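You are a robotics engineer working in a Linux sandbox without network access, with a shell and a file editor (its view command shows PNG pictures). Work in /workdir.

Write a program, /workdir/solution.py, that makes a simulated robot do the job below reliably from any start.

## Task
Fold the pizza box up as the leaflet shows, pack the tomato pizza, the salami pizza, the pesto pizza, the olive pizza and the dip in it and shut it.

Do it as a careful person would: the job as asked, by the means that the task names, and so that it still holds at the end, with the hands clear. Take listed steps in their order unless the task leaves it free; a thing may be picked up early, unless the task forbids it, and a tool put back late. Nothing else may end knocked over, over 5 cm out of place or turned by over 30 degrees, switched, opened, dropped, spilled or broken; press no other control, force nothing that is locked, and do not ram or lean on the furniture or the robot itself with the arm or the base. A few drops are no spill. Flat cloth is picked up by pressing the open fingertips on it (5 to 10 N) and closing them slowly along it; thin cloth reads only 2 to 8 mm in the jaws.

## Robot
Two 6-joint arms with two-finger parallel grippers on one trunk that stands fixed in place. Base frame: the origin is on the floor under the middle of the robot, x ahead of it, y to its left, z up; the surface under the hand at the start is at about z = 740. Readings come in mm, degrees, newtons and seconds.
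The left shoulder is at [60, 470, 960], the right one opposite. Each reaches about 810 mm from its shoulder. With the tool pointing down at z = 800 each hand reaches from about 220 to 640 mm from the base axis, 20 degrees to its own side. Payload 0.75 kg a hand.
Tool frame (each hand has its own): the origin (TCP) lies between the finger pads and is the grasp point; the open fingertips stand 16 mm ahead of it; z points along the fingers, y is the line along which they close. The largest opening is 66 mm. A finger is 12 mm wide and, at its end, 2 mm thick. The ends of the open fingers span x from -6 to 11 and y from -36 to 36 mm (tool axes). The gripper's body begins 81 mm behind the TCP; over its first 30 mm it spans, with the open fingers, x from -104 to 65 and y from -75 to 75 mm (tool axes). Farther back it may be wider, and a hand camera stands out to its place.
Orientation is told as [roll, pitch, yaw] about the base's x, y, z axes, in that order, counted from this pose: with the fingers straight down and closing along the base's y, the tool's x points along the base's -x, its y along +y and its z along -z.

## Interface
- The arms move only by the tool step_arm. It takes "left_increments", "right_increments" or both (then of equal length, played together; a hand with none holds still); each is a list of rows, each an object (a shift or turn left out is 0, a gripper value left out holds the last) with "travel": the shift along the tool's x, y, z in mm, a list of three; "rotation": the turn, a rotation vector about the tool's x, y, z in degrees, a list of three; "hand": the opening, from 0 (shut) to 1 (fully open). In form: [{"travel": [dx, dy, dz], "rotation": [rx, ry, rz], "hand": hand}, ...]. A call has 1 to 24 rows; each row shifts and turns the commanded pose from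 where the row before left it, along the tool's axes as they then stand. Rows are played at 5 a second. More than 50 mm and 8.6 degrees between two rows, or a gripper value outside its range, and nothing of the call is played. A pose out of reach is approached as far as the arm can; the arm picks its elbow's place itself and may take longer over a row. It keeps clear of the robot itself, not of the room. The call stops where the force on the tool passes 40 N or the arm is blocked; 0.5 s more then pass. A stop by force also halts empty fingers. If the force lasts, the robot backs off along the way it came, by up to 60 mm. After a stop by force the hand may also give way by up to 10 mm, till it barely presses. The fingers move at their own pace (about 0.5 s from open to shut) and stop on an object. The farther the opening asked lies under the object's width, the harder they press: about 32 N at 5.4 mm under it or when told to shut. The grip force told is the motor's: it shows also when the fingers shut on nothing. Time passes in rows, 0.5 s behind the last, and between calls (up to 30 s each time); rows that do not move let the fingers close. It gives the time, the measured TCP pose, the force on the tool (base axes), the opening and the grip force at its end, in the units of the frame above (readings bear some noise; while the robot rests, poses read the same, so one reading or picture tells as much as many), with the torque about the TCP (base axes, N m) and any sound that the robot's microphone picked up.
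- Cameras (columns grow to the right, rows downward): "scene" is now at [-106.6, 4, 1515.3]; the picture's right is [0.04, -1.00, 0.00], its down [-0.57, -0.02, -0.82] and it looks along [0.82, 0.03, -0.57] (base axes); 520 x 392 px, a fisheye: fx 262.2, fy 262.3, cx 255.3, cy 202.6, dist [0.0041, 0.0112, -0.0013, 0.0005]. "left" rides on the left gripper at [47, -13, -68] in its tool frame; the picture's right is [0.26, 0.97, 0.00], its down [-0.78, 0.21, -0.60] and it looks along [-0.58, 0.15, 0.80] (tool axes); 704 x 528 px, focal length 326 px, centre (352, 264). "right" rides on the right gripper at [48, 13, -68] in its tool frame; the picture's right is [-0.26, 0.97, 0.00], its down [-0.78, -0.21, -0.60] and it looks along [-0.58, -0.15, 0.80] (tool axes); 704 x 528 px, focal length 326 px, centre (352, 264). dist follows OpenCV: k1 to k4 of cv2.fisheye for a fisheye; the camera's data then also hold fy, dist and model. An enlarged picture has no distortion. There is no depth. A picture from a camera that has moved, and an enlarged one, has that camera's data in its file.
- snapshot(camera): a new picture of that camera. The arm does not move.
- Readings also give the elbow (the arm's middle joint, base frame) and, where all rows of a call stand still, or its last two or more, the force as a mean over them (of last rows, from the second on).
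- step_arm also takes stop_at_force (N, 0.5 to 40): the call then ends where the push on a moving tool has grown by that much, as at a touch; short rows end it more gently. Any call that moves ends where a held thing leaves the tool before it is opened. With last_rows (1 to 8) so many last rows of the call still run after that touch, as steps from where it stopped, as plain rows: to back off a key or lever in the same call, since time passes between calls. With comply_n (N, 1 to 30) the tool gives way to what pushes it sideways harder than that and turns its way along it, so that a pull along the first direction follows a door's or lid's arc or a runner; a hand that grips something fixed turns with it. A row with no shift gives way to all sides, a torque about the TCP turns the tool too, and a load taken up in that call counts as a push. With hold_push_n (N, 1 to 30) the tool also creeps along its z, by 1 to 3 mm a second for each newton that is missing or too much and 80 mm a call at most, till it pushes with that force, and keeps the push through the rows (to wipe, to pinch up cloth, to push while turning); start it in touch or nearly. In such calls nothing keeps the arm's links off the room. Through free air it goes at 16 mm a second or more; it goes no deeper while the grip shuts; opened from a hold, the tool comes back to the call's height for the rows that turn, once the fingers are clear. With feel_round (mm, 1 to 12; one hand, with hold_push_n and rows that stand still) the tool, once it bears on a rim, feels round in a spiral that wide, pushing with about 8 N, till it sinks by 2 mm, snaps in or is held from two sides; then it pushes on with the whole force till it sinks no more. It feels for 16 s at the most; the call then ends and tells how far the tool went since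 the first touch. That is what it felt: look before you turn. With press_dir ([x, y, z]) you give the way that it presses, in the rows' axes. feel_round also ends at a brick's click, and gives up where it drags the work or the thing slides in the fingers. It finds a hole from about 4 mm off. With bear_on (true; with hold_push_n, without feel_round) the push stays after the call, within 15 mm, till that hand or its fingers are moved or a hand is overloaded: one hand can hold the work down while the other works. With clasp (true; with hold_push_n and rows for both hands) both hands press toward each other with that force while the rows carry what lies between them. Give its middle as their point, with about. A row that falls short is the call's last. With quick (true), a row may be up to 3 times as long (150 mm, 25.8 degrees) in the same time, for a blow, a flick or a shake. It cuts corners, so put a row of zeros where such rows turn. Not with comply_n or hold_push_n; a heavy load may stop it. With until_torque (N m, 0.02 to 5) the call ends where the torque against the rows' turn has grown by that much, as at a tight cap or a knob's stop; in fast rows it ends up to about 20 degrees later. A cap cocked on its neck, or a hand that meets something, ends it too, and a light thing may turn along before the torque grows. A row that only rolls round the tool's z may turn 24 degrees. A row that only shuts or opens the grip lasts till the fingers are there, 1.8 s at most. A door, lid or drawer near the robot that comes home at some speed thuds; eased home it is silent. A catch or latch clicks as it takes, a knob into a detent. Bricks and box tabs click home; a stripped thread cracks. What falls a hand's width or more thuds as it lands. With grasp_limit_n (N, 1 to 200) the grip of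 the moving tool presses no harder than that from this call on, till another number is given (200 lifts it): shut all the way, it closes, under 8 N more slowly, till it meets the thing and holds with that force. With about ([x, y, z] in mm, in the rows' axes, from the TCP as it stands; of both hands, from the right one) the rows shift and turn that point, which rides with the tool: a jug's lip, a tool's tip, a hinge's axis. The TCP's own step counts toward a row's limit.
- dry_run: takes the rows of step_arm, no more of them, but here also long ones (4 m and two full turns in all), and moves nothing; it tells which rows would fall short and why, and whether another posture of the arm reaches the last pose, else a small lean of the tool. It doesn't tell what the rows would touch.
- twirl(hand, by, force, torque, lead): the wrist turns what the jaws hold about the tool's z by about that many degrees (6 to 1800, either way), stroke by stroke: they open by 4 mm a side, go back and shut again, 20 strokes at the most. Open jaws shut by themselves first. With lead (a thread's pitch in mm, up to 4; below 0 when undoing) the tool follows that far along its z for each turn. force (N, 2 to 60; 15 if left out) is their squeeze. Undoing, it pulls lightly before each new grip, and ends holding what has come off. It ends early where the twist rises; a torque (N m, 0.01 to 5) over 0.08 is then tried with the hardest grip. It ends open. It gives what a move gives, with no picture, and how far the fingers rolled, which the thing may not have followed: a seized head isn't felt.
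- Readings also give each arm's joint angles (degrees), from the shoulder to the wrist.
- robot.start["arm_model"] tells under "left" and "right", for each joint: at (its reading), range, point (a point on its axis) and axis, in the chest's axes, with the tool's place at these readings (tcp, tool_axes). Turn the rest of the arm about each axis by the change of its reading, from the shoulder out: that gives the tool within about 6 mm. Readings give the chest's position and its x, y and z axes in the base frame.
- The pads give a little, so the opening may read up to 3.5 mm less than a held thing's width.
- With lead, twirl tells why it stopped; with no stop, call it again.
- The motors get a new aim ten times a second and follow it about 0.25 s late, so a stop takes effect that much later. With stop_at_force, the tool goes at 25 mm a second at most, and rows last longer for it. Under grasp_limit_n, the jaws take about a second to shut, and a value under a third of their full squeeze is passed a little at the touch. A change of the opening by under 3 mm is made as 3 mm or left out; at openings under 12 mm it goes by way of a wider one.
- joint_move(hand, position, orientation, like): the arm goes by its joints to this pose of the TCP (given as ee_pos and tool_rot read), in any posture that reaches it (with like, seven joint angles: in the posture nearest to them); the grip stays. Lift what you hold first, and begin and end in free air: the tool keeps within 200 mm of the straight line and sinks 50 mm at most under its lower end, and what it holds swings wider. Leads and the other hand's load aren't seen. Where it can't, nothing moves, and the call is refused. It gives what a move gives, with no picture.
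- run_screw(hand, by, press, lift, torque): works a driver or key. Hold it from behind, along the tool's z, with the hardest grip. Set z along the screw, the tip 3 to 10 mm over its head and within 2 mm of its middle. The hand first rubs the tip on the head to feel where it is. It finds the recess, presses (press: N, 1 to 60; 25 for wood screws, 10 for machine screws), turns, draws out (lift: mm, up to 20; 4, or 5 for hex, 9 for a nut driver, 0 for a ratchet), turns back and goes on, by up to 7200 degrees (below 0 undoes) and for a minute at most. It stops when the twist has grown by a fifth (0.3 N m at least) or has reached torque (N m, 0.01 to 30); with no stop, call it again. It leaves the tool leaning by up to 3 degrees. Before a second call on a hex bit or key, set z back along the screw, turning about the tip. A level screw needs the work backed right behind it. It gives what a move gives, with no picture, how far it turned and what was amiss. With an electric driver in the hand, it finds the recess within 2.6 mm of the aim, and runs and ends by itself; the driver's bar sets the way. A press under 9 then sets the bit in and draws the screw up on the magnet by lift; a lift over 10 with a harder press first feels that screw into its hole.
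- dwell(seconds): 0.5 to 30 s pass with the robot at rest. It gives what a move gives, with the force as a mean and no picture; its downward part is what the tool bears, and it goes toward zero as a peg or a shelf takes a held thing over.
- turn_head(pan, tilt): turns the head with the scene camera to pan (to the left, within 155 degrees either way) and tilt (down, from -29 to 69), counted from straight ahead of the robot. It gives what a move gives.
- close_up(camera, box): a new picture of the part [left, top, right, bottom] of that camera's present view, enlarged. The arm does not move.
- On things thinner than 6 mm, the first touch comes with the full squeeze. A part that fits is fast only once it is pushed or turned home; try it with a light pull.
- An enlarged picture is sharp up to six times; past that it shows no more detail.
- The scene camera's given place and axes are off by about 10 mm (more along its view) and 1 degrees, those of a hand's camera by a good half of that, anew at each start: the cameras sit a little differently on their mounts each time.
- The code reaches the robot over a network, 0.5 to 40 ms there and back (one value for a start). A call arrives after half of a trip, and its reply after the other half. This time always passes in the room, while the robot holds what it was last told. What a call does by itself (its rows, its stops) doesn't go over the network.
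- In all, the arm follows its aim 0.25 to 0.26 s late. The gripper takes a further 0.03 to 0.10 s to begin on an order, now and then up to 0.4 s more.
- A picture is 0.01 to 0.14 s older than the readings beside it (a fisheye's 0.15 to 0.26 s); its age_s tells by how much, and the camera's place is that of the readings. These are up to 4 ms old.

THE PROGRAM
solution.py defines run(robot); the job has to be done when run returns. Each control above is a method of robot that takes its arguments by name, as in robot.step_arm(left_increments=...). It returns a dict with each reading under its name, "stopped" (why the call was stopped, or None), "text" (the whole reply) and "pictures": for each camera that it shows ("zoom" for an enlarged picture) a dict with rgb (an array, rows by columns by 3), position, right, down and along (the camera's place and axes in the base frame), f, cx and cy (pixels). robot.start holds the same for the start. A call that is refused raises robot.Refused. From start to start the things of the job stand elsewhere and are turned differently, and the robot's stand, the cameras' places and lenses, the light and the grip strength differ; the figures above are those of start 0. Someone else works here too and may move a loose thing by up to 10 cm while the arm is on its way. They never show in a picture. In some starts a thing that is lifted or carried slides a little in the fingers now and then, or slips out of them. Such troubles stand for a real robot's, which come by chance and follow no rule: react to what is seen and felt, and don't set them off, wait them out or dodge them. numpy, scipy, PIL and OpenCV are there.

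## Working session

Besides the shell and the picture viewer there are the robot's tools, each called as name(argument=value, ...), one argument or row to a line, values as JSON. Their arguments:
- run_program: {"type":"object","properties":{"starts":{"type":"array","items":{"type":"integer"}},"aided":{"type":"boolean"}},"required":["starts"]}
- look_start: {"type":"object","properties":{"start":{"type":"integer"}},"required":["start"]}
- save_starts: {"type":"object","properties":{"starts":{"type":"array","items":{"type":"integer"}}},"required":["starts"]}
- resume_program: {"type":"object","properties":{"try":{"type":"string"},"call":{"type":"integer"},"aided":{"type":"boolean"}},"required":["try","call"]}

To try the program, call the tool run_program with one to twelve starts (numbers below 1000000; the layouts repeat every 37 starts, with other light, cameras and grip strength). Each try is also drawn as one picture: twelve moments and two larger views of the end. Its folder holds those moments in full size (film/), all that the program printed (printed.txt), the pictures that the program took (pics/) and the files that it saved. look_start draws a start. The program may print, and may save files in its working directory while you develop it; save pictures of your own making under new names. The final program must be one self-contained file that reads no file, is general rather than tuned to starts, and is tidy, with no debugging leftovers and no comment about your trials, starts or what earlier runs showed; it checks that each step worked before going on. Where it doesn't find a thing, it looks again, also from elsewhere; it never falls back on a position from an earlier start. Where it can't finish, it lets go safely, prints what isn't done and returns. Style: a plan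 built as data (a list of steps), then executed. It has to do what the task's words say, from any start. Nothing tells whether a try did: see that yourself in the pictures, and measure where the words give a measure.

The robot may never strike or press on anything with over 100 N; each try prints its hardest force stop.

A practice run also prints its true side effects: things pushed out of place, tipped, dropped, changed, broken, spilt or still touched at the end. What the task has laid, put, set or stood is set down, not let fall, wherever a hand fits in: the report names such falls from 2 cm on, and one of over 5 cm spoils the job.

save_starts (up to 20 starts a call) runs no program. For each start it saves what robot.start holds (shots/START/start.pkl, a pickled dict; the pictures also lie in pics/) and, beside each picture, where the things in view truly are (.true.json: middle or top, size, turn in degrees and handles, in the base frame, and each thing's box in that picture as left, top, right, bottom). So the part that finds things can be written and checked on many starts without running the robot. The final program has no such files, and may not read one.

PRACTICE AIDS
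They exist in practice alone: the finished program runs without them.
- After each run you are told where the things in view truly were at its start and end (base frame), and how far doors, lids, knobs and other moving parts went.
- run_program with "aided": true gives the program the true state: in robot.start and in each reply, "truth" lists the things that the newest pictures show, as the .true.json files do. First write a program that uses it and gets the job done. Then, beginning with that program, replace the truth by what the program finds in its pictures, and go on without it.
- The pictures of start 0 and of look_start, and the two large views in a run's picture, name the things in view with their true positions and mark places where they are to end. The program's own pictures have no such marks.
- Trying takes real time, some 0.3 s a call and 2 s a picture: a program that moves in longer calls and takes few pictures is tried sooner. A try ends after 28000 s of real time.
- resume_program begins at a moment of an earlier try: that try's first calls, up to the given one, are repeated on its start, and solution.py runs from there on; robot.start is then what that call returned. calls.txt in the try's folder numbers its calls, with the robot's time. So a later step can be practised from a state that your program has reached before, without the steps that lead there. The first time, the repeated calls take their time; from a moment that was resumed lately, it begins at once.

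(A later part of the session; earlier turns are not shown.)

View /workdir/m.png

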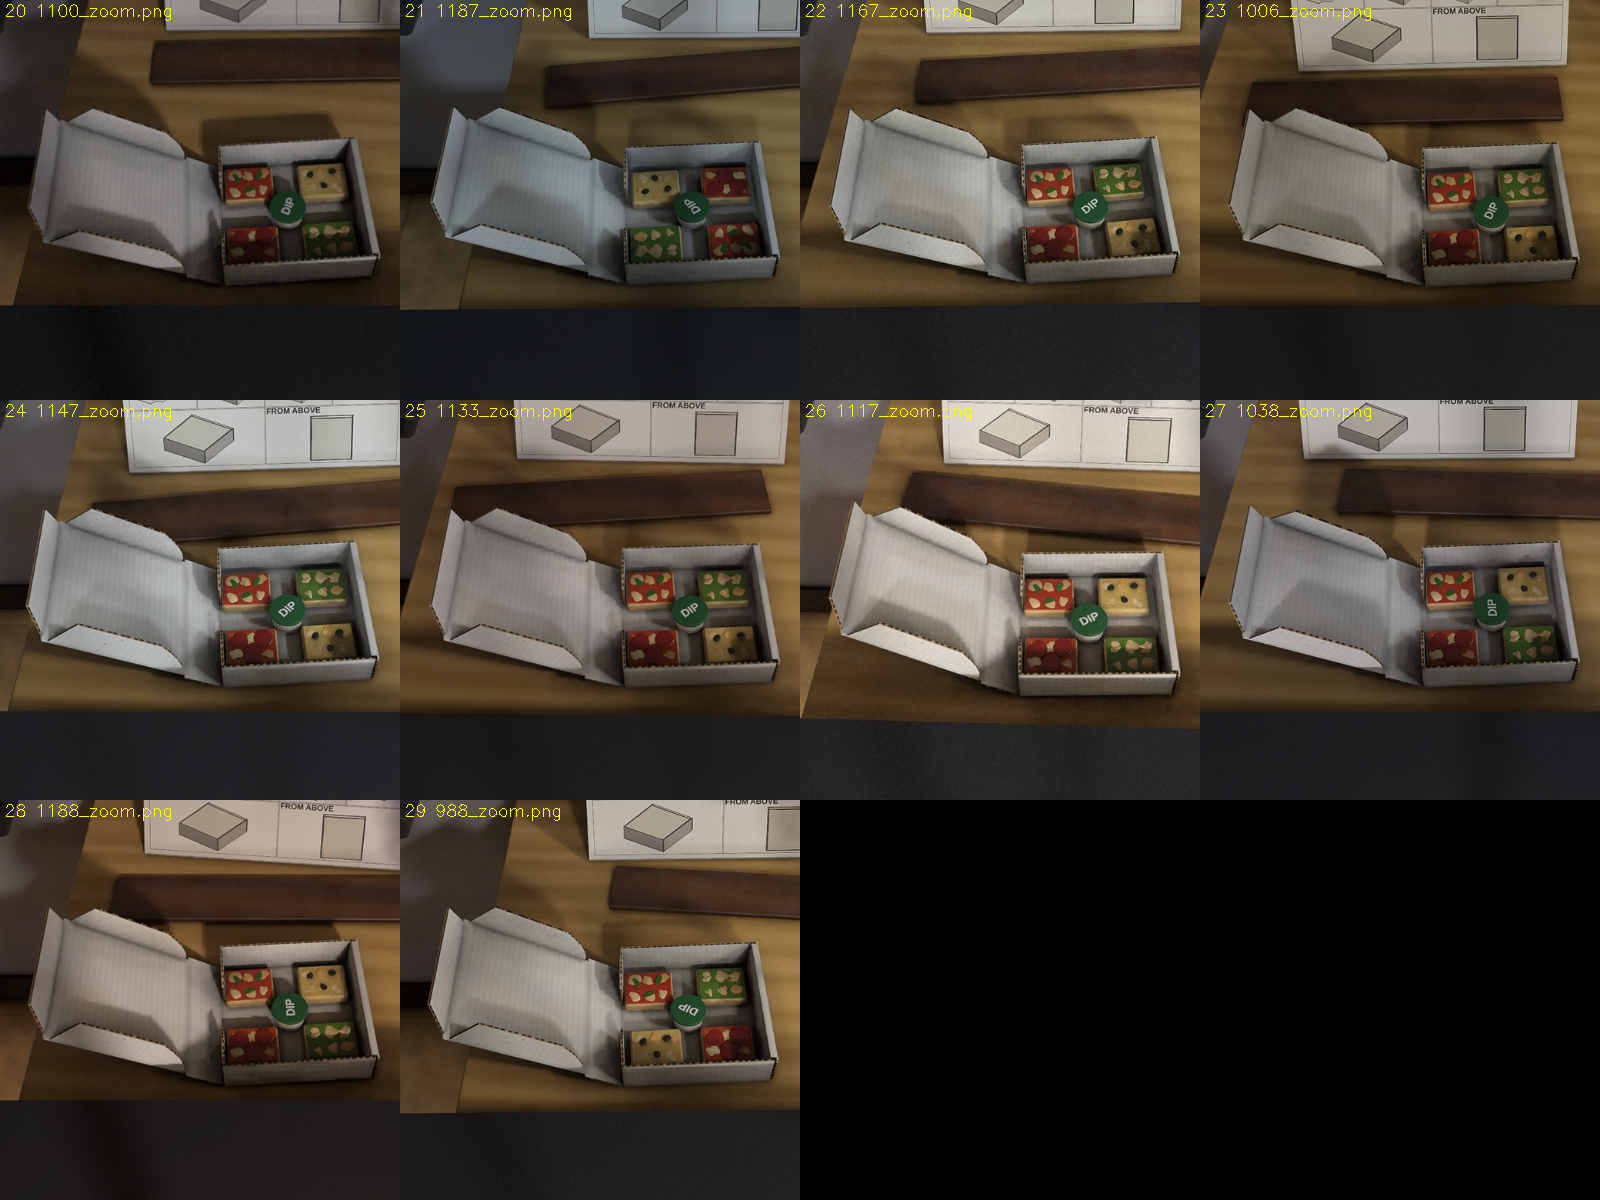

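View /workdir/m2.png

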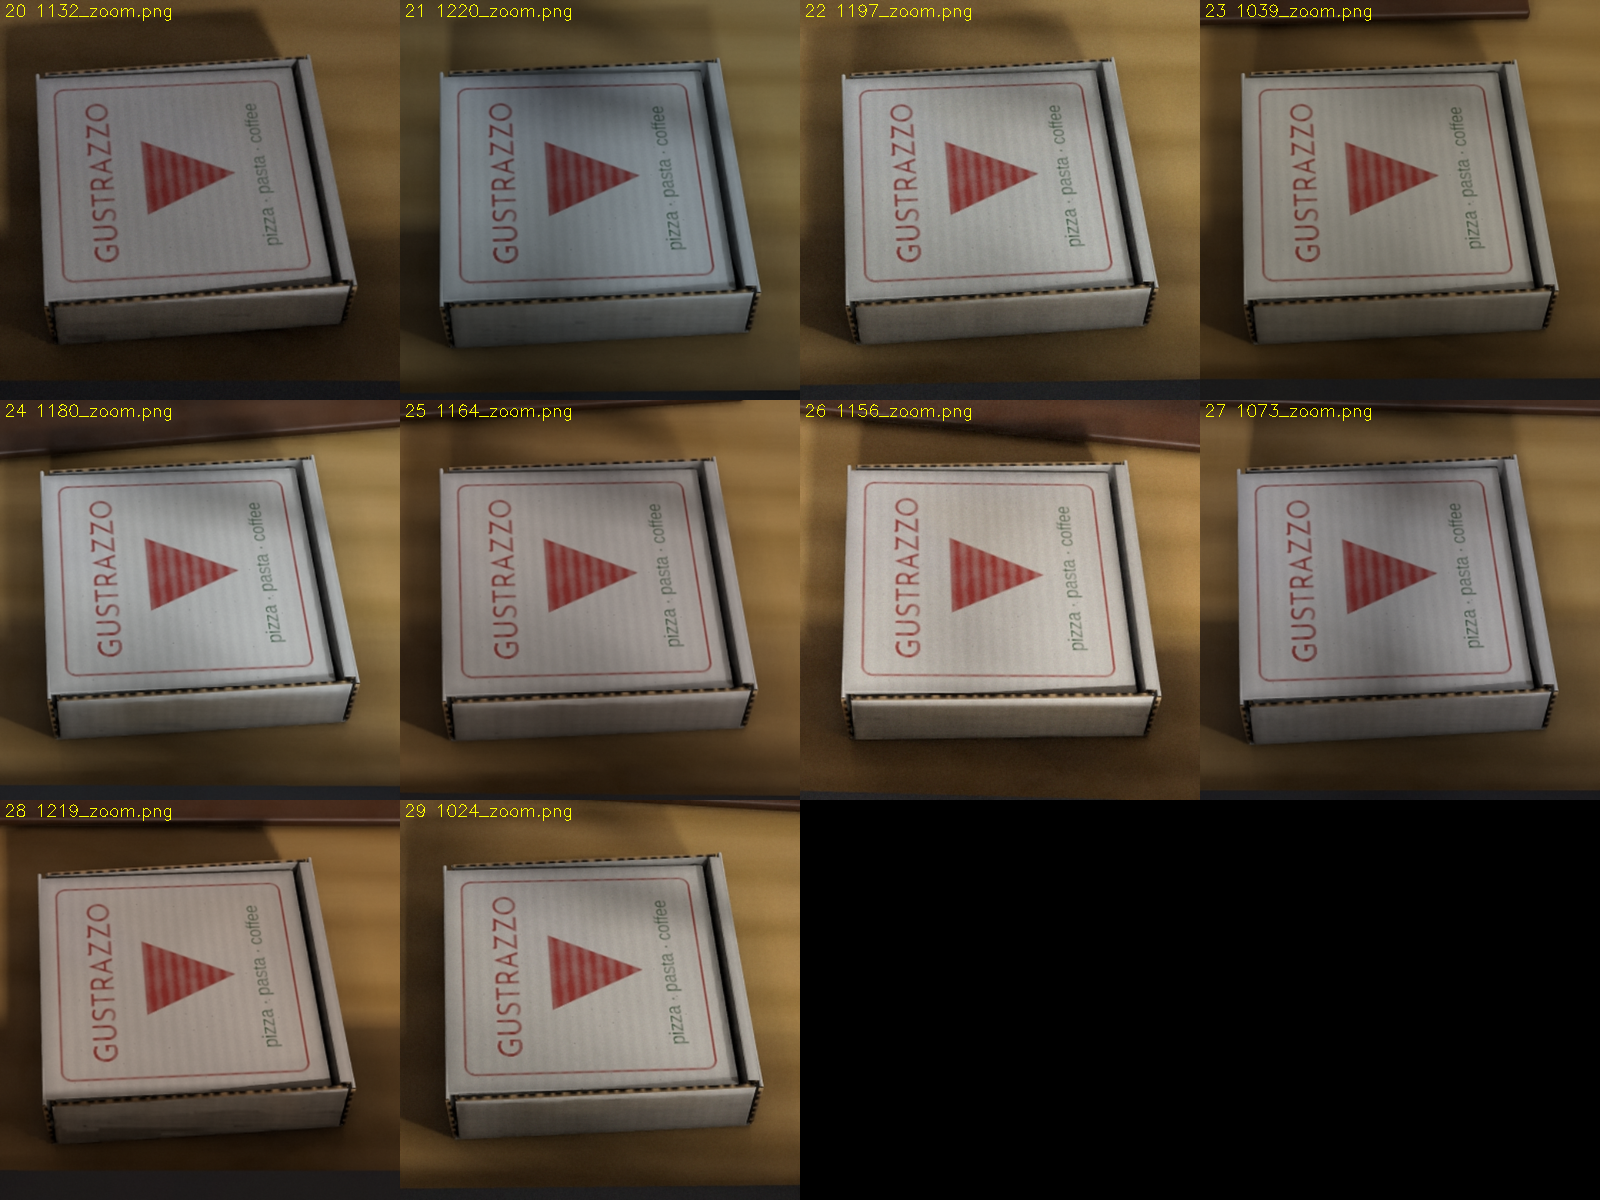

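run_program(
  starts=[30,31,32,33,34,35,36],
)

```text
start 30: the program ran to its end; ended at 1685 s after 1024 calls; force stops 0; side effects: none; picture: runs/121_start30/film.png
truly, at the start (base frame, mm): pizza box middle [365.0, -44.0, 741.0], turned -1.0 degrees; tomato pizza middle [547.0, 220.0, 759.0], turned -89.0 degrees; pizza box inside top [365.0, -42.0, 743.0], turned -1.0 degrees; salami pizza middle [544.0, 122.0, 759.0], turned -94.0 degrees; pesto pizza middle [541.0, 25.0, 759.0], turned -90.0 degrees; olive pizza middle [537.0, -73.0, 759.0], turned -95.0 degrees; dip middle [534.0, -164.0, 763.0], turned -92.0 degrees; pizza box back wall middle [366.0, 73.0, 741.0], turned to -0.0 degrees (shut 90.0, open 0.0); pizza box lid middle [367.0, 184.0, 741.0], turned to 0.0 degrees (shut 90.0, open 0.0); pizza box left back ear middle [255.0, 73.0, 741.0], turned to 0.0 degrees (shut 90.0, open 0.0); pizza box left lid wing middle [266.0, 188.0, 741.0], turned to 0.0 degrees (shut 90.0, open 0.0); pizza box right back ear middle [478.0, 71.0, 741.0], turned to 0.0 degrees (shut 90.0, open 0.0); pizza box right lid wing middle [469.0, 187.0, 741.0], turned to 0.0 degrees (shut 90.0, open 0.0); pizza box left side middle [254.0, -43.0, 741.0], turned to -0.0 degrees (shut 90.0, open 0.0); pizza box lid flap middle [368.0, 291.0, 741.0], turned to 0.0 degrees (shut 90.0, open 0.0); pizza box right side middle [477.0, -45.0, 741.0], turned to -0.0 degrees (shut 90.0, open 0.0)
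truly, at the end (base frame, mm): pizza box middle [335.0, -36.0, 741.0], turned 4.0 degrees; pizza box wall top middle [342.0, -124.0, 792.0], turned to 84.8 degrees (shut 90.0, open 0.0); battery barrel middle [298.0, -497.0, 783.0], turned -90.0 degrees; pizza box front wall middle [342.0, -128.0, 767.0], turned to 89.4 degrees (shut 90.0, open 0.0); pizza box left front ear middle [285.0, -129.0, 767.0], turned to 89.6 degrees (shut 90.0, open 0.0); pizza box inner wall middle [342.0, -120.0, 767.0], turned to 94.3 degrees (shut 90.0, open 0.0); microphone handle middle [418.0, -507.0, 792.0], turned -90.0 degrees; pizza box lid flap middle [341.0, -116.0, 764.0], turned to 85.2 degrees (shut 90.0, open 0.0); cell holder middle [298.0, -537.0, 753.0], turned -90.0 degrees; slim battery middle [298.0, -549.0, 769.0], turned 180.0 degrees; pizza box lid middle [335.0, -29.0, 788.0], turned to 94.6 degrees (shut 90.0, open 0.0); slim battery middle [298.0, -589.0, 769.0], turned 180.0 degrees; pizza box left side middle [249.0, -43.0, 767.0], turned to 89.6 degrees (shut 90.0, open 0.0); pizza box left lid wing middle [254.0, -38.0, 769.0], turned to 92.5 degrees (shut 90.0, open 0.0); pizza box right side middle [422.0, -29.0, 767.0], turned to 89.8 degrees (shut 90.0, open 0.0); pizza box right lid wing middle [416.0, -25.0, 769.0], turned to 92.1 degrees (shut 90.0, open 0.0)
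truly, parts that move: pizza box back wall turns from 90 (shut) to 0 (open) degrees: -0 at the start, -0 to 90.5 on the way, 87.6 at the end; pizza box lid turns from 90 (shut) to 0 (open) degrees: 0 at the start, -1.2 to 94.6 on the way, 94.6 at the end; pizza box left back ear turns from 90 (shut) to 0 (open) degrees: 0 at the start, -27.9 to 152.3 on the way, 89.5 at the end; pizza box left lid wing turns from 90 (shut) to 0 (open) degrees: 0 at the start, -0.4 to 156.2 on the way, 92.5 at the end; pizza box right back ear turns from 90 (shut) to 0 (open) degrees: 0 at the start, -29 to 151.2 on the way, 89.4 at the end; pizza box right lid wing turns from 90 (shut) to 0 (open) degrees: 0 at the start, 0 to 161.1 on the way, 92.1 at the end; pizza box left side turns from 90 (shut) to 0 (open) degrees: -0 at the start, -0.1 to 146.8 on the way, 89.6 at the end; pizza box lid flap turns from 90 (shut) to 0 (open) degrees: 0 at the start, 0 to 100.6 on the way, 85.2 at the end
The box is folded, packed and shut.

start 31: the program ran to its end; ended at 1701 s after 1059 calls; force stops 0; side effects: none; picture: runs/121_start31/film.png
truly, at the start (base frame, mm): pizza box middle [316.0, -48.0, 741.0], turned 27.0 degrees; tomato pizza middle [585.0, -253.0, 759.0], turned 101.0 degrees; pizza box inside top [315.0, -46.0, 743.0], turned 27.0 degrees; salami pizza middle [570.0, -156.0, 759.0], turned 96.0 degrees; pesto pizza middle [556.0, -59.0, 759.0], turned 100.0 degrees; olive pizza middle [542.0, 38.0, 759.0], turned 95.0 degrees; dip middle [528.0, 128.0, 763.0], turned 98.0 degrees; pizza box right back ear middle [363.0, 106.0, 741.0], turned to 0.0 degrees (shut 90.0, open 0.0); pizza box right lid wing middle [302.0, 204.0, 741.0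], turned to 0.0 degrees (shut 90.0, open 0.0); pizza box right side middle [416.0, 2.0, 741.0], turned to 0.0 degrees (shut 90.0, open 0.0); pizza box wall top middle [382.0, -177.0, 741.0], turned to -0.0 degrees (shut 90.0, open 0.0); pizza box inner wall middle [394.0, -202.0, 741.0], turned to -0.0 degrees (shut 90.0, open 0.0); pizza box front wall middle [369.0, -152.0, 741.0], turned to -0.0 degrees (shut 90.0, open 0.0); pizza box back wall middle [263.0, 56.0, 741.0], turned to -0.0 degrees (shut 90.0, open 0.0); pizza box lid middle [213.0, 156.0, 741.0], turned to -0.0 degrees (shut 90.0, open 0.0); pizza box left front ear middle [270.0, -203.0, 741.0], turned to -0.0 degrees (shut 90.0, open 0.0)
truly, at the end (base frame, mm): pizza box middle [338.0, -34.0, 741.0], turned 5.0 degrees; battery barrel middle [298.0, -397.0, 783.0], turned -90.0 degrees; microphone handle middle [418.0, -407.0, 792.0], turned -90.0 degrees; cell holder middle [298.0, -437.0, 753.0], turned -90.0 degrees; pizza box wall top middle [346.0, -122.0, 792.0], turned to 85.9 degrees (shut 90.0, open 0.0); pizza box front wall middle [346.0, -125.0, 767.0], turned to 89.4 degrees (shut 90.0, open 0.0); pizza box left front ear middle [289.0, -127.0, 767.0], turned to 89.6 degrees (shut 90.0, open 0.0); pizza box inner wall middle [346.0, -118.0, 767.0], turned to 93.2 degrees (shut 90.0, open 0.0); pizza box lid flap middle [345.0, -114.0, 764.0], turned to 85.2 degrees (shut 90.0, open 0.0); six-sided ring middle [448.0, -492.0, 744.0], turned -90.0 degrees; pizza box lid middle [338.0, -27.0, 788.0], turned to 94.5 degrees (shut 90.0, open 0.0); pizza box left side middle [252.0, -41.0, 767.0], turned to 89.9 degrees (shut 90.0, open 0.0); pizza box left lid wing middle [257.0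, -36.0, 769.0], turned to 92.0 degrees (shut 90.0, open 0.0); pizza box right side middle [425.0, -26.0, 767.0], turned to 89.6 degrees (shut 90.0, open 0.0); pizza box right lid wing middle [418.0, -22.0, 769.0], turned to 93.9 degrees (shut 90.0, open 0.0); microphone dock middle [378.0, -607.0, 755.0], turned -90.0 degrees
truly, parts that move: pizza box right back ear turns from 90 (shut) to 0 (open) degrees: 0 at the start, -33.7 to 154.3 on the way, 89.4 at the end; pizza box right lid wing turns from 90 (shut) to 0 (open) degrees: 0 at the start, 0 to 163.7 on the way, 93.9 at the end; pizza box right side turns from 90 (shut) to 0 (open) degrees: 0 at the start, 0 to 149.8 on the way, 89.6 at the end; pizza box wall top turns from 90 (shut) to 0 (open) degrees: -0 at the start, -0.1 to 97 on the way, 85.9 at the end; pizza box inner wall turns from 90 (shut) to 0 (open) degrees: -0 at the start, -0 to 106.7 on the way, 93.2 at the end; pizza box front wall turns from 90 (shut) to 0 (open) degrees: -0 at the start, -0.1 to 90.5 on the way, 89.4 at the end; pizza box back wall turns from 90 (shut) to 0 (open) degrees: -0 at the start, -0.3 to 90.5 on the way, 87.6 at the end; pizza box lid turns from 90 (shut) to 0 (open) degrees: -0 at the start, -0.9 to 94.6 on the way, 94.5 at the end
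The box is folded, packed and shut.

start 32: the program ran to its end; ended at 1608 s after 986 calls; force stops 0; side effects: none; picture: runs/121_start32/film.png
truly, at the start (base frame, mm): pizza box middle [332.0, -5.0, 741.0], turned 17.0 degrees; tomato pizza middle [546.0, 253.0, 759.0], turned -88.0 degrees; pizza box inside top [331.0, -3.0, 743.0], turned 17.0 degrees; salami pizza middle [544.0, 155.0, 759.0], turned -93.0 degrees; pesto pizza middle [542.0, 57.0, 759.0], turned -89.0 degrees; olive pizza middle [539.0, -41.0, 759.0], turned -94.0 degrees; dip middle [537.0, -132.0, 763.0], turned -91.0 degrees; pizza box front wall middle [366.0, -116.0, 741.0], turned to -0.0 degrees (shut 90.0, open 0.0); pizza box wall top middle [374.0, -144.0, 741.0], turned to -0.0 degrees (shut 90.0, open 0.0); pizza box inner wall middle [382.0, -170.0, 741.0], turned to 0.0 degrees (shut 90.0, open 0.0); pizza box left front ear middle [259.0, -150.0, 741.0], turned to -0.0 degrees (shut 90.0, open 0.0); pizza box left side middle [225.0, -37.0, 741.0], turned to 0.0 degrees (shut 90.0, open 0.0); pizza box right front ear middle [473.0, -85.0, 741.0], turned to -0.0 degrees (shut 90.0, open 0.0); pizza box right side middle [438.0, 28.0, 741.0], turned to 0.0 degrees (shut 90.0, open 0.0); pizza box back wall middle [298.0, 107.0, 741.0], turned to -0.0 degrees (shut 90.0, open 0.0); pizza box right back ear middle [404.0, 139.0, 741.0], turned to 0.0 degrees (shut 90.0, open 0.0)
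truly, at the end (base frame, mm): pizza box middle [337.0, -37.0, 741.0], turned 2.0 degrees; battery barrel middle [298.0, -447.0, 783.0], turned -90.0 degrees; microphone handle middle [418.0, -457.0, 792.0], turned -90.0 degrees; pizza box wall top middle [341.0, -126.0, 792.0], turned to 85.3 degrees (shut 90.0, open 0.0); pizza box front wall middle [341.0, -129.0, 767.0], turned to 89.4 degrees (shut 90.0, open 0.0); cell holder middle [298.0, -487.0, 753.0], turned -90.0 degrees; pizza box left front ear middle [283.0, -128.0, 767.0], turned to 89.6 degrees (shut 90.0, open 0.0); pizza box inner wall middle [340.0, -122.0, 767.0], turned to 93.9 degrees (shut 90.0, open 0.0); pizza box lid flap middle [340.0, -117.0, 764.0], turned to 85.2 degrees (shut 90.0, open 0.0); six-sided ring middle [448.0, -542.0, 744.0], turned -90.0 degrees; pizza box lid middle [337.0, -30.0, 788.0], turned to 94.5 degrees (shut 90.0, open 0.0); pizza box left side middle [251.0, -41.0, 767.0], turned to 89.6 degrees (shut 90.0, open 0.0); pizza box left lid wing middle [257.0, -36.0, 769.0], turned to 94.5 degrees (shut 90.0, open 0.0); pizza box right side middle [424.0, -34.0, 767.0], turned to 89.6 degrees (shut 90.0, open 0.0); pizza box right lid wing middle [418.0, -30.0, 769.0], turned to 94.5 degrees (shut 90.0, open 0.0); pizza box back wall middle [334.0, 55.0, 767.0], turned to 87.6 degrees (shut 90.0, open 0.0)
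truly, parts that move: pizza box front wall turns from 90 (shut) to 0 (open) degrees: -0 at the start, -0.1 to 90.6 on the way, 89.4 at the end; pizza box wall top turns from 90 (shut) to 0 (open) degrees: -0 at the start, -0.1 to 85.5 on the way, 85.3 at the end; pizza box inner wall turns from 90 (shut) to 0 (open) degrees: 0 at the start, -0.1 to 125.5 on the way, 93.9 at the end; pizza box left front ear turns from 90 (shut) to 0 (open) degrees: -0 at the start, -44.4 to 151.5 on the way, 89.6 at the end; pizza box left side turns from 90 (shut) to 0 (open) degrees: 0 at the start, 0 to 152.8 on the way, 89.6 at the end; pizza box right front ear turns from 90 (shut) to 0 (open) degrees: -0 at the start, -49.1 to 151.8 on the way, 89.6 at the end; pizza box right side turns from 90 (shut) to 0 (open) degrees: 0 at the start, 0 to 152.1 on the way, 89.6 at the end; pizza box back wall turns from 90 (shut) to 0 (open) degrees: -0 at the start, -0 to 90.5 on the way, 87.6 at the end
The box is folded, packed and shut.

start 33: the program ran to its end; ended at 1699 s after 1047 calls; force stops 0; side effects: none; picture: runs/121_start33/film.png
truly, at the start (base frame, mm): pizza box middle [340.0, -154.0, 741.0], turned 25.0 degrees; tomato pizza middle [549.0, 214.0, 759.0], turned -84.0 degrees; pizza box inside top [340.0, -153.0, 743.0], turned 25.0 degrees; salami pizza middle [555.0, 116.0, 759.0], turned -89.0 degrees; pesto pizza middle [561.0, 18.0, 759.0], turned -85.0 degrees; olive pizza middle [567.0, -80.0, 759.0], turned -90.0 degrees; dip middle [572.0, -171.0, 763.0], turned -87.0 degrees; pizza box right lid wing middle [334.0, 99.0, 741.0], turned to 0.0 degrees (shut 90.0, open 0.0); pizza box lid middle [243.0, 53.0, 741.0],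 turned to 0.0 degrees (shut 90.0, open 0.0); pizza box lid flap middle [198.0, 149.0, 741.0], turned to 0.0 degrees (shut 90.0, open 0.0); pizza box right back ear middle [392.0, -1.0, 741.0], turned to 0.0 degrees (shut 90.0, open 0.0); pizza box back wall middle [291.0, -48.0, 741.0], turned to -0.0 degrees (shut 90.0, open 0.0); pizza box front wall middle [390.0, -260.0, 741.0], turned to -0.0 degrees (shut 90.0, open 0.0); pizza box wall top middle [402.0, -285.0, 741.0], turned to -0.0 degrees (shut 90.0, open 0.0); pizza box inner wall middle [414.0, -311.0, 741.0], turned to 0.0 degrees (shut 90.0, open 0.0); pizza box left front ear middle [290.0, -308.0, 741.0], turned to -0.0 degrees (shut 90.0, open 0.0)
truly, at the end (base frame, mm): pizza box middle [339.0, -35.0, 741.0], turned 2.0 degrees; pizza box wall top middle [343.0, -124.0, 792.0], turned to 81.3 degrees (shut 90.0, open 0.0); battery barrel middle [298.0, -497.0, 783.0], turned -90.0 degrees; pizza box front wall middle [343.0, -127.0, 767.0], turned to 89.5 degrees (shut 90.0, open 0.0); pizza box left front ear middle [285.0, -126.0, 767.0], turned to 89.6 degrees (shut 90.0, open 0.0); pizza box inner wall middle [343.0, -120.0, 768.0], turned to 97.8 degrees (shut 90.0, open 0.0); microphone handle middle [418.0, -507.0, 792.0], turned -90.0 degrees; pizza box lid flap middle [342.0, -115.0, 764.0], turned to 85.2 degrees (shut 90.0, open 0.0); cell holder middle [298.0, -537.0, 753.0], turned -90.0 degrees; slim battery middle [298.0, -549.0, 769.0], turned 180.0 degrees; pizza box lid middle [339.0, -28.0, 788.0], turned to 94.5 degrees (shut 90.0, open 0.0); slim battery middle [298.0, -589.0, 769.0], turned 180.0 degrees; pizza box left side middle [253.0, -38.0, 767.0], turned to 90.0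 degrees (shut 90.0, open 0.0); pizza box left lid wing middle [258.0, -34.0, 769.0], turned to 91.7 degrees (shut 90.0, open 0.0); pizza box right side middle [426.0, -32.0, 767.0], turned to 89.6 degrees (shut 90.0, open 0.0); pizza box right lid wing middle [419.0, -28.0, 769.0], turned to 96.9 degrees (shut 90.0, open 0.0)
truly, parts that move: pizza box right lid wing turns from 90 (shut) to 0 (open) degrees: 0 at the start, -0.1 to 164.9 on the way, 96.9 at the end; pizza box lid turns from 90 (shut) to 0 (open) degrees: 0 at the start, -1.2 to 94.6 on the way, 94.5 at the end; pizza box lid flap turns from 90 (shut) to 0 (open) degrees: 0 at the start, 0 to 101 on the way, 85.2 at the end; pizza box right back ear turns from 90 (shut) to 0 (open) degrees: 0 at the start, -43.3 to 152.7 on the way, 89.7 at the end; pizza box back wall turns from 90 (shut) to 0 (open) degrees: -0 at the start, -0.2 to 90.5 on the way, 87.7 at the end; pizza box front wall turns from 90 (shut) to 0 (open) degrees: -0 at the start, -0.1 to 90.6 on the way, 89.5 at the end; pizza box wall top turns from 90 (shut) to 0 (open) degrees: -0 at the start, -0.1 to 81.5 on the way, 81.3 at the end; pizza box inner wall turns from 90 (shut) to 0 (open) degrees: 0 at the start, 0 to 125.5 on the way, 97.8 at the end
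The box is folded, packed and shut.

start 34: the program ran to its end; ended at 1668 s after 1041 calls; force stops 0; side effects: none; picture: runs/121_start34/film.png
truly, at the start (base frame, mm): pizza box middle [375.0, -147.0, 741.0], turned 25.0 degrees; tomato pizza middle [599.0, 247.0, 759.0], turned -89.0 degrees; pizza box inside top [374.0, -146.0, 743.0], turned 25.0 degrees; salami pizza middle [596.0, 149.0, 759.0], turned -94.0 degrees; pesto pizza middle [593.0, 51.0, 759.0], turned -90.0 degrees; olive pizza middle [590.0, -47.0, 759.0], turned -95.0 degrees; dip middle [588.0, -138.0, 763.0], turned -92.0 degrees; pizza box right lid wing middle [369.0, 106.0, 741.0], turned to 0.0 degrees (shut 90.0, open 0.0); pizza box lid middle [278.0, 60.0, 741.0], turned to 0.0 degrees (shut 90.0, open 0.0); pizza box lid flap middle [233.0, 156.0, 741.0], turned to 0.0 degrees (shut 90.0, open 0.0); pizza box right back ear middle [427.0, 6.0, 741.0], turned to 0.0 degrees (shut 90.0, open 0.0); pizza box back wall middle [325.0, -41.0, 741.0], turned to -0.0 degrees (shut 90.0, open 0.0); pizza box left lid wing middle [185.0, 19.0, 741.0], turned to 0.0 degrees (shut 90.0, open 0.0); pizza box left back ear middle [225.0, -89.0, 741.0], turned to 0.0 degrees (shut 90.0, open 0.0); pizza box left side middle [274.0, -195.0, 741.0], turned to 0.0 degrees (shut 90.0, open 0.0); pizza box right side middle [476.0, -100.0, 741.0], turned to 0.0 degrees (shut 90.0, open 0.0)
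truly, at the end (base frame, mm): pizza box middle [342.0, -31.0, 741.0], turned 2.0 degrees; battery barrel middle [348.0, -447.0, 783.0], turned -90.0 degrees; pizza box wall top middle [346.0, -120.0, 792.0], turned to 83.8 degrees (shut 90.0, open 0.0); microphone handle middle [468.0, -457.0, 792.0], turned -90.0 degrees; pizza box front wall middle [346.0, -123.0, 767.0], turned to 89.5 degrees (shut 90.0, open 0.0); cell holder middle [348.0, -487.0, 753.0], turned -90.0 degrees; pizza box left front ear middle [289.0, -122.0, 767.0], turned to 89.6 degrees (shut 90.0, open 0.0); pizza box inner wall middle [346.0, -116.0, 768.0], turned to 95.3 degrees (shut 90.0, open 0.0); pizza box lid flap middle [345.0, -111.0, 764.0], turned to 85.2 degrees (shut 90.0, open 0.0); pizza box lid middle [342.0, -24.0, 788.0], turned to 94.6 degrees (shut 90.0, open 0.0); pizza box left side middle [256.0, -35.0, 767.0], turned to 89.9 degrees (shut 90.0, open 0.0); pizza box left lid wing middle [261.0, -30.0, 769.0], turned to 93.8 degrees (shut 90.0, open 0.0); six-sided ring middle [498.0, -542.0, 744.0], turned -90.0 degrees; pizza box right side middle [429.0, -28.0, 767.0], turned to 89.6 degrees (shut 90.0, open 0.0); pizza box right lid wing middle [424.0, -23.0, 769.0], turned to 90.5 degrees (shut 90.0, open 0.0); pizza box back wall middle [338.0, 61.0, 767.0], turned to 87.6 degrees (shut 90.0, open 0.0)
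truly, parts that move: pizza box right lid wing turns from 90 (shut) to 0 (open) degrees: 0 at the start, 0 to 152.8 on the way, 90.5 at the end; pizza box lid turns from 90 (shut) to 0 (open) degrees: 0 at the start, -1 to 94.6 on the way, 94.6 at the end; pizza box lid flap turns from 90 (shut) to 0 (open) degrees: 0 at the start, 0 to 101.5 on the way, 85.2 at the end; pizza box right back ear turns from 90 (shut) to 0 (open) degrees: 0 at the start, -32.6 to 152.7 on the way, 89.9 at the end; pizza box back wall turns from 90 (shut) to 0 (open) degrees: -0 at the start, -0 to 90.5 on the way, 87.6 at the end; pizza box left lid wing turns from 90 (shut) to 0 (open) degrees: 0 at the start, 0 to 158.4 on the way, 93.8 at the end; pizza box left back ear turns from 90 (shut) to 0 (open) degrees: 0 at the start, -35.8 to 151.5 on the way, 89.4 at the end; pizza box left side turns from 90 (shut) to 0 (open) degrees: 0 at the start, 0 to 150.3 on the way, 89.9 at the end
The box is folded, packed and shut.

start 35: the program ran to its end; ended at 1555 s after 985 calls; force stops 2, the hardest at 40 N; side effects: none; picture: runs/121_start35/film.png
truly, at the start (base frame, mm): pizza box middle [321.0, 109.0, 741.0], turned 9.0 degrees; tomato pizza middle [558.0, 127.0, 759.0], turned -90.0 degrees; pizza box inside top [321.0, 111.0, 743.0], turned 9.0 degrees; salami pizza middle [552.0, 29.0, 759.0], turned -95.0 degrees; pesto pizza middle [546.0, -69.0, 759.0], turned -91.0 degrees; olive pizza middle [540.0, -166.0, 759.0], turned -96.0 degrees; dip middle [535.0, -257.0, 763.0], turned -93.0 degrees; pizza box inner wall middle [347.0, -62.0, 741.0], turned to -0.0 degrees (shut 90.0, open 0.0); pizza box wall top middle [343.0, -35.0,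 741.0], turned to -0.0 degrees (shut 90.0, open 0.0); microphone handle middle [418.0, -407.0, 792.0], turned -90.0 degrees; battery barrel middle [298.0, -397.0, 783.0], turned -90.0 degrees; pizza box front wall middle [339.0, -7.0, 741.0], turned to -0.0 degrees (shut 90.0, open 0.0); pizza box right front ear middle [449.0, 10.0, 741.0], turned to -0.0 degrees (shut 90.0, open 0.0); pizza box left front ear middle [229.0, -24.0, 741.0], turned to -0.0 degrees (shut 90.0, open 0.0); pizza box right side middle [432.0, 126.0, 741.0], turned to 0.0 degrees (shut 90.0, open 0.0); serving board middle [554.0, -63.0, 745.0], turned -93.0 degrees
truly, at the end (base frame, mm): pizza box middle [333.0, -34.0, 741.0], turned 3.0 degrees; battery barrel middle [298.0, -397.0, 783.0], turned -90.0 degrees; microphone handle middle [418.0, -407.0, 792.0], turned -90.0 degrees; cell holder middle [298.0, -437.0, 753.0], turned -90.0 degrees; pizza box wall top middle [338.0, -123.0, 792.0], turned to 82.2 degrees (shut 90.0, open 0.0); slim battery middle [298.0, -489.0, 769.0], turned 180.0 degrees; pizza box front wall middle [338.0, -126.0, 767.0], turned to 89.5 degrees (shut 90.0, open 0.0); pizza box left front ear middle [281.0, -126.0, 767.0], turned to 89.6 degrees (shut 90.0, open 0.0); pizza box inner wall middle [338.0, -119.0, 768.0], turned to 96.9 degrees (shut 90.0, open 0.0); pizza box lid flap middle [338.0, -114.0, 764.0], turned to 85.2 degrees (shut 90.0, open 0.0); six-sided ring middle [448.0, -492.0, 744.0], turned -90.0 degrees; pizza box lid middle [333.0, -27.0, 788.0], turned to 94.6 degrees (shut 90.0, open 0.0); pizza box left side middle [246.0, -40.0, 767.0], turned to 89.6 degrees (shut 90.0, open 0.0); pizza box left lid wing middle [252.0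, -35.0, 769.0], turned to 91.9 degrees (shut 90.0, open 0.0); pizza box right side middle [419.0, -29.0, 767.0], turned to 89.7 degrees (shut 90.0, open 0.0); pizza box right lid wing middle [414.0, -25.0, 769.0], turned to 90.5 degrees (shut 90.0, open 0.0)
truly, parts that move: pizza box inner wall turns from 90 (shut) to 0 (open) degrees: -0 at the start, -0 to 126.8 on the way, 96.9 at the end; pizza box wall top turns from 90 (shut) to 0 (open) degrees: -0 at the start, -0.1 to 82.9 on the way, 82.2 at the end; pizza box front wall turns from 90 (shut) to 0 (open) degrees: -0 at the start, -0.1 to 90.5 on the way, 89.5 at the end; pizza box right front ear turns from 90 (shut) to 0 (open) degrees: -0 at the start, -31.4 to 152.4 on the way, 89.6 at the end; pizza box left front ear turns from 90 (shut) to 0 (open) degrees: -0 at the start, -55.2 to 151.5 on the way, 89.6 at the end; pizza box right side turns from 90 (shut) to 0 (open) degrees: 0 at the start, 0 to 149.3 on the way, 89.7 at the end; pizza box lid flap turns from 90 (shut) to 0 (open) degrees: -0 at the start, -0 to 102.2 on the way, 85.2 at the end; pizza box lid turns from 90 (shut) to 0 (open) degrees: -0 at the start, -1.1 to 94.6 on the way, 94.6 at the end
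raise the far side: stopped in row 5 (right hand): the force on the tool passed its limit at 40 N (the readings are from after the stop); the commanded pose is now the measured one
raise the far side: stopped in row 3 (right hand): the force on the tool passed its limit at 40 N (the readings are from after the stop); the commanded pose is now the measured one
The box is folded, packed and shut.

start 36: the program ran to its end; ended at 1747 s after 1105 calls; force stops 0; side effects: none; picture: runs/121_start36/film.png
truly, at the start (base frame, mm): pizza box middle [300.0, -5.0, 741.0], turned 0.0 degrees; tomato pizza middle [577.0, -268.0, 759.0], turned 96.0 degrees; pizza box inside top [300.0, -4.0, 743.0], turned 0.0 degrees; salami pizza middle [571.0, -170.0, 759.0], turned 91.0 degrees; pesto pizza middle [566.0, -72.0, 759.0], turned 95.0 degrees; olive pizza middle [561.0, 25.0, 759.0], turned 90.0 degrees; dip middle [556.0, 116.0, 763.0], turned 93.0 degrees; pizza box back wall middle [301.0, 111.0, 741.0], turned to -0.0 degrees (shut 90.0, open 0.0); pizza box wall top middle [299.0, -151.0, 741.0], turned to -0.0 degrees (shut 90.0, open 0.0); pizza box right back ear middle [413.0, 110.0, 741.0], turned to 0.0 degrees (shut 90.0, open 0.0); pizza box front wall middle [299.0, -122.0, 741.0], turned to -0.0 degrees (shut 90.0, open 0.0); pizza box inner wall middle [299.0, -178.0, 741.0], turned to 0.0 degrees (shut 90.0, open 0.0); pizza box lid middle [302.0, 223.0, 741.0], turned to 0.0 degrees (shut 90.0, open 0.0); pizza box right front ear middle [411.0, -124.0, 741.0], turned to -0.0 degrees (shut 90.0, open 0.0); pizza box right lid wing middle [404.0, 225.0, 741.0], turned to 0.0 degrees (shut 90.0, open 0.0); pizza box right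 side middle [412.0, -6.0, 741.0], turned to 0.0 degrees (shut 90.0, open 0.0)
truly, at the end (base frame, mm): pizza box middle [339.0, -35.0, 741.0], turned 3.0 degrees; battery barrel middle [298.0, -447.0, 783.0], turned -90.0 degrees; microphone handle middle [418.0, -457.0, 792.0], turned -90.0 degrees; pizza box wall top middle [345.0, -124.0, 792.0], turned to 85.7 degrees (shut 90.0, open 0.0); pizza box front wall middle [345.0, -127.0, 767.0], turned to 89.4 degrees (shut 90.0, open 0.0); cell holder middle [298.0, -487.0, 753.0], turned -90.0 degrees; pizza box left front ear middle [287.0, -127.0, 767.0], turned to 89.6 degrees (shut 90.0, open 0.0); pizza box inner wall middle [344.0, -120.0, 767.0], turned to 93.4 degrees (shut 90.0, open 0.0); pizza box lid flap middle [344.0, -115.0, 764.0], turned to 85.2 degrees (shut 90.0, open 0.0); six-sided ring middle [448.0, -542.0, 744.0], turned -90.0 degrees; pizza box lid middle [339.0, -28.0, 788.0], turned to 94.5 degrees (shut 90.0, open 0.0); pizza box left side middle [253.0, -40.0, 767.0], turned to 89.6 degrees (shut 90.0, open 0.0); pizza box left lid wing middle [260.0, -35.0, 769.0], turned to 98.3 degrees (shut 90.0, open 0.0); pizza box right side middle [426.0, -30.0, 767.0], turned to 89.9 degrees (shut 90.0, open 0.0); pizza box right lid wing middle [419.0, -26.0, 769.0], turned to 94.7 degrees (shut 90.0, open 0.0); pizza box back wall middle [334.0, 57.0, 767.0], turned to 87.6 degrees (shut 90.0, open 0.0)
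truly, parts that move: pizza box back wall turns from 90 (shut) to 0 (open) degrees: -0 at the start, -0 to 90.5 on the way, 87.6 at the end; pizza box wall top turns from 90 (shut) to 0 (open) degrees: -0 at the start, -0.1 to 86 on the way, 85.7 at the end; pizza box right back ear turns from 90 (shut) to 0 (open) degrees: 0 at the start, -31.5 to 152.8 on the way, 89.5 at the end; pizza box front wall turns from 90 (shut) to 0 (open) degrees: -0 at the start, -0.1 to 90.5 on the way, 89.4 at the end; pizza box inner wall turns from 90 (shut) to 0 (open) degrees: 0 at the start, 0 to 124.6 on the way, 93.4 at the end; pizza box lid turns from 90 (shut) to 0 (open) degrees: 0 at the start, -1.5 to 94.6 on the way, 94.5 at the end; pizza box right front ear turns from 90 (shut) to 0 (open) degrees: -0 at the start, -31 to 151.4 on the way, 89.6 at the end; pizza box right lid wing turns from 90 (shut) to 0 (open) degrees: 0 at the start, 0 to 163.1 on the way, 94.7 at the end
The box is folded, packed and shut.
```

```bash
cd /workdir && tail -150 solution.py; ls *.png | head -50; grep -n -i "start [0-9]\|trial\|earlier run\|debug\|TODO\|open(" solution.py | head
```

```text
        cell.play({'right': [Row(shoehorn(cell, flap_edge(slope, angle)), None, push) for angle, push in zip(part, pushes)],
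                   'left': [Row(behind_lid(cell, slope), None, -push) for push in pushes]})
    cell.play({'right': [Row(shoehorn(cell, point)) for point in np.linspace(flap_edge(slope, 100), (-77, 57), 4)[1:]],
               'left': [Row(behind_lid(cell, angle)) for angle in np.linspace(slope, 160, 4)[1:]]})


def tuck_flap(cell):
    """The left hand bears down on the lid, harder each time, while the right fingers stroke the flap down into the box."""
    for slope, down, v in ((164, 8, -77), (168, 10, -77), (171, 12, -77), (171, 15, -76), (171, 18, -75), (171, 21, -73), (171, 24, -71)):
        cell.play({'left': [bearing(cell, slope - 2, down - 4)] * 2 + [bearing(cell, slope, down)] * 3,
                   'right': [Row(shoehorn(cell, (v, z))) for z in (62, 67, 64, 60, 57)]})
        if slope - np.degrees(cell.arms['left'].error()[2] / LEVER) > TUCKED + 1:
            cell.play({'left': [bearing(cell, 170, 5)]})
            return
    raise Trouble('the flap does not go in')


def let_lid_back(cell):
    """Both hands give way, so that the lid springs open slowly."""
    cell.move('right', [shift(*cell.box.frame[:3, :3] @ [0, -50, 12]) @ cell.arms['right'].tool()], mm=10)
    cell.box = cell.box.folded({'back wall': 48, 'lid': 38})
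    way = [behind_lid(cell, slope) for slope in span(165, 60, 4)]
    nearest = np.argmin([norm((T - cell.arms['left'].tool())[:3, 3]) for T in way])
    cell.move('left', way[nearest:], mm=12)


def shut(cell):
    """Swings the lid over and tucks its flap in, unless that is done, and presses it home."""
    if slope_of_lid(cell) < TUCKED:
        approach_lid(cell)
        try:
            swing_lid(cell)
            turn_flap_in(cell)
            tuck_flap(cell)
        except Trouble:
            let_lid_back(cell)
            raise
        cell.move('right', [shoehorn(cell, (-95, 60))], mm=6)
        cell.move('right', [in_profile(cell, (-100, 110), -30), on_lid(cell, 45)])
    else:
        cell.travel('right', on_lid(cell, 45), 0)
        cell.confirm()
    cell.play({'right': [Row(on_lid(cell, dz), None, -3 * EZ) for dz in span(45, 0, 5)] + [Row(on_lid(cell, 0), None, -9 * EZ)]})
    cell.box = cell.box.folded({'back wall': 89, 'lid': 92, 'flap': 87})
    cell.wait(5)
    cell.move('left', [back(cell.arms['left'].goal, 80)])
    unpin(cell, 'right')


# ---------------------------------------------------------------------------- the plan

# A step is tried until `done`, at most `tries` times. Before each go the box is put in `place`; after it,
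# the creases in `watch` are measured, group by group, within the ranges given, and `check` looks at the rest.
Step = namedtuple('Step', 'name done act place watch tries check', defaults=(None, (), 4, None))


def reached(least, *creases):
    return lambda cell: sum(cell.box.angles[name] for name in creases) >= least


def central(needs):
    return Place(358, -32, 2, 30, needs)


def side_steps():
    sides = {'far': FAR_SIDE, 'near': NEAR_SIDE}
    for side, hinge in sides.items():
        yield Step(f'raise the {side} side', reached(56, side + ' side'), partial(lift_panel, hinge),
                   central(partial(lifting_needs, hinge)), [{side + ' side': (0, 95)}], 12)
    for side, hinge in sides.items():
        watch = [{side + ' side': (45, 110)}] + [{f'{side} {end} ear': (-60, 10)} for end in ('front', 'back')]
        yield Step(f'square the {side} side', reached(87, side + ' side'), partial(square_side, hinge),
                   central(partial(squaring_needs, hinge)), watch, 8)
    for end, side in product(('front', 'back'), sides):
        name = f'{side} {end} ear'
        yield Step(f'fold in the {name}', reached(86.5, name), partial(fold_ear, side, end),
                   central(partial(ear_needs, side, end)), [{side + ' side': (75, 105)}, {name: (-60, 115)}])


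def front_steps():
    walls = [{'front wall': (0, 100)}, {'wall top': (0, 100), 'inner wall': (0, 115)}]
    yield Step('lift the inner wall', reached(14, *INNER_WALL.creases), partial(lift_panel, INNER_WALL),
               central(partial(lifting_needs, INNER_WALL)), [{'inner wall': (0, 70)}], 6)
    yield Step('raise the front wall', reached(38, 'front wall'), raise_front_wall,
               central(raising_needs), [{'front wall': (0, 80), 'inner wall': (0, 60)}])
    yield Step('roll the inner wall in and lock its tabs', locked, lock_front_wall, central(rolling_needs), walls, 5)


def lid_steps():
    lid = {'back wall': (0, 100), 'lid': (-20, 40)}
    yield Step('lift the flap', reached(18, 'flap'), partial(lift_panel, FLAP),
               Place(358, -128, 2, 12, partial(lifting_needs, FLAP)), [{'flap': (0, 70)}], 6)
    yield Step('raise the back wall and the lid', reached(24, 'back wall'), raise_lid, central(lid_needs), [lid, {'flap': (0, 70)}])
    for side, yaw in (('far', 0), ('near', -10)):
        yield Step(f'fold in the {side} wing', reached(87, side + ' wing'), partial(fold_wing, side), Place(358, -32, yaw, 30, partial(wing_needs, side)),
                   [{'back wall': (15, 80)}, {side + ' wing': (-10, 115)}, {'flap': (-15, 45)}], 6)
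    yield Step('fold the flap', reached(38, 'flap'), fold_flap, Place(358, -32, -4, 30, flap_needs), [{'back wall': (15, 80)}, {'flap': (-15, 90)}])


def all_packed(names, cell):
    return all(packed(cell, name) for name in names)


def packing_steps():
    place = Place(338, -35, 4, 25, lambda cell: [])
    yield Step('find the food', lambda cell: len(cell.food) == len(FOOD), lambda cell: None, place, check=find_food)
    for i, name in enumerate(FOOD):
        names = list(FOOD)[:i + 1]
        yield Step(f'pack the {name}', partial(all_packed, names), partial(pack, names), place, tries=7, check=find_food)


PLAN = [Step('find the blank and learn the robot\'s errors', lambda cell: cell.board is not None, Cell.calibrate, tries=3),
        *side_steps(), *front_steps(), *lid_steps(), *packing_steps(),
        Step('shut the box', is_shut, shut, Place(338, -35, 4, 30, shutting_needs), [{'back wall': (25, 95), 'lid': (-5, 100)}, {'flap': (20, 100)}])]


def attempt(cell, step):
    """One go at a step, and a look at what came of it."""
    cell.felt = ()
    try:
        if step.place:
            put_in_place(cell, step.place)
        step.act(cell)
        cell.withdraw(*SIDE)
    except Trouble as trouble:
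        print(f'{step.name}: {trouble}')
        cell.recover()
    if cell.board:
        cell.look(step.watch, SIDE)
    if step.check:
        step.check(cell)


def carry_out(cell, step):
    for _ in range(step.tries):
        if not step.done(cell):
            attempt(cell, step)
    return step.done(cell)


def run(robot):
    cell, to_do = Cell(robot), list(PLAN)
    try:
        while to_do and carry_out(cell, to_do[0]):
            to_do.pop(0)
    except Trouble as trouble:
        print(f'{to_do[0].name}: {trouble}')
        with suppress(Trouble):
            cell.recover()
    print('Not done: ' + '; '.join(step.name for step in to_do) if to_do else 'The box is folded, packed and shut.')
m.png
m10.png
m11.png
m2.png
m9.png
```

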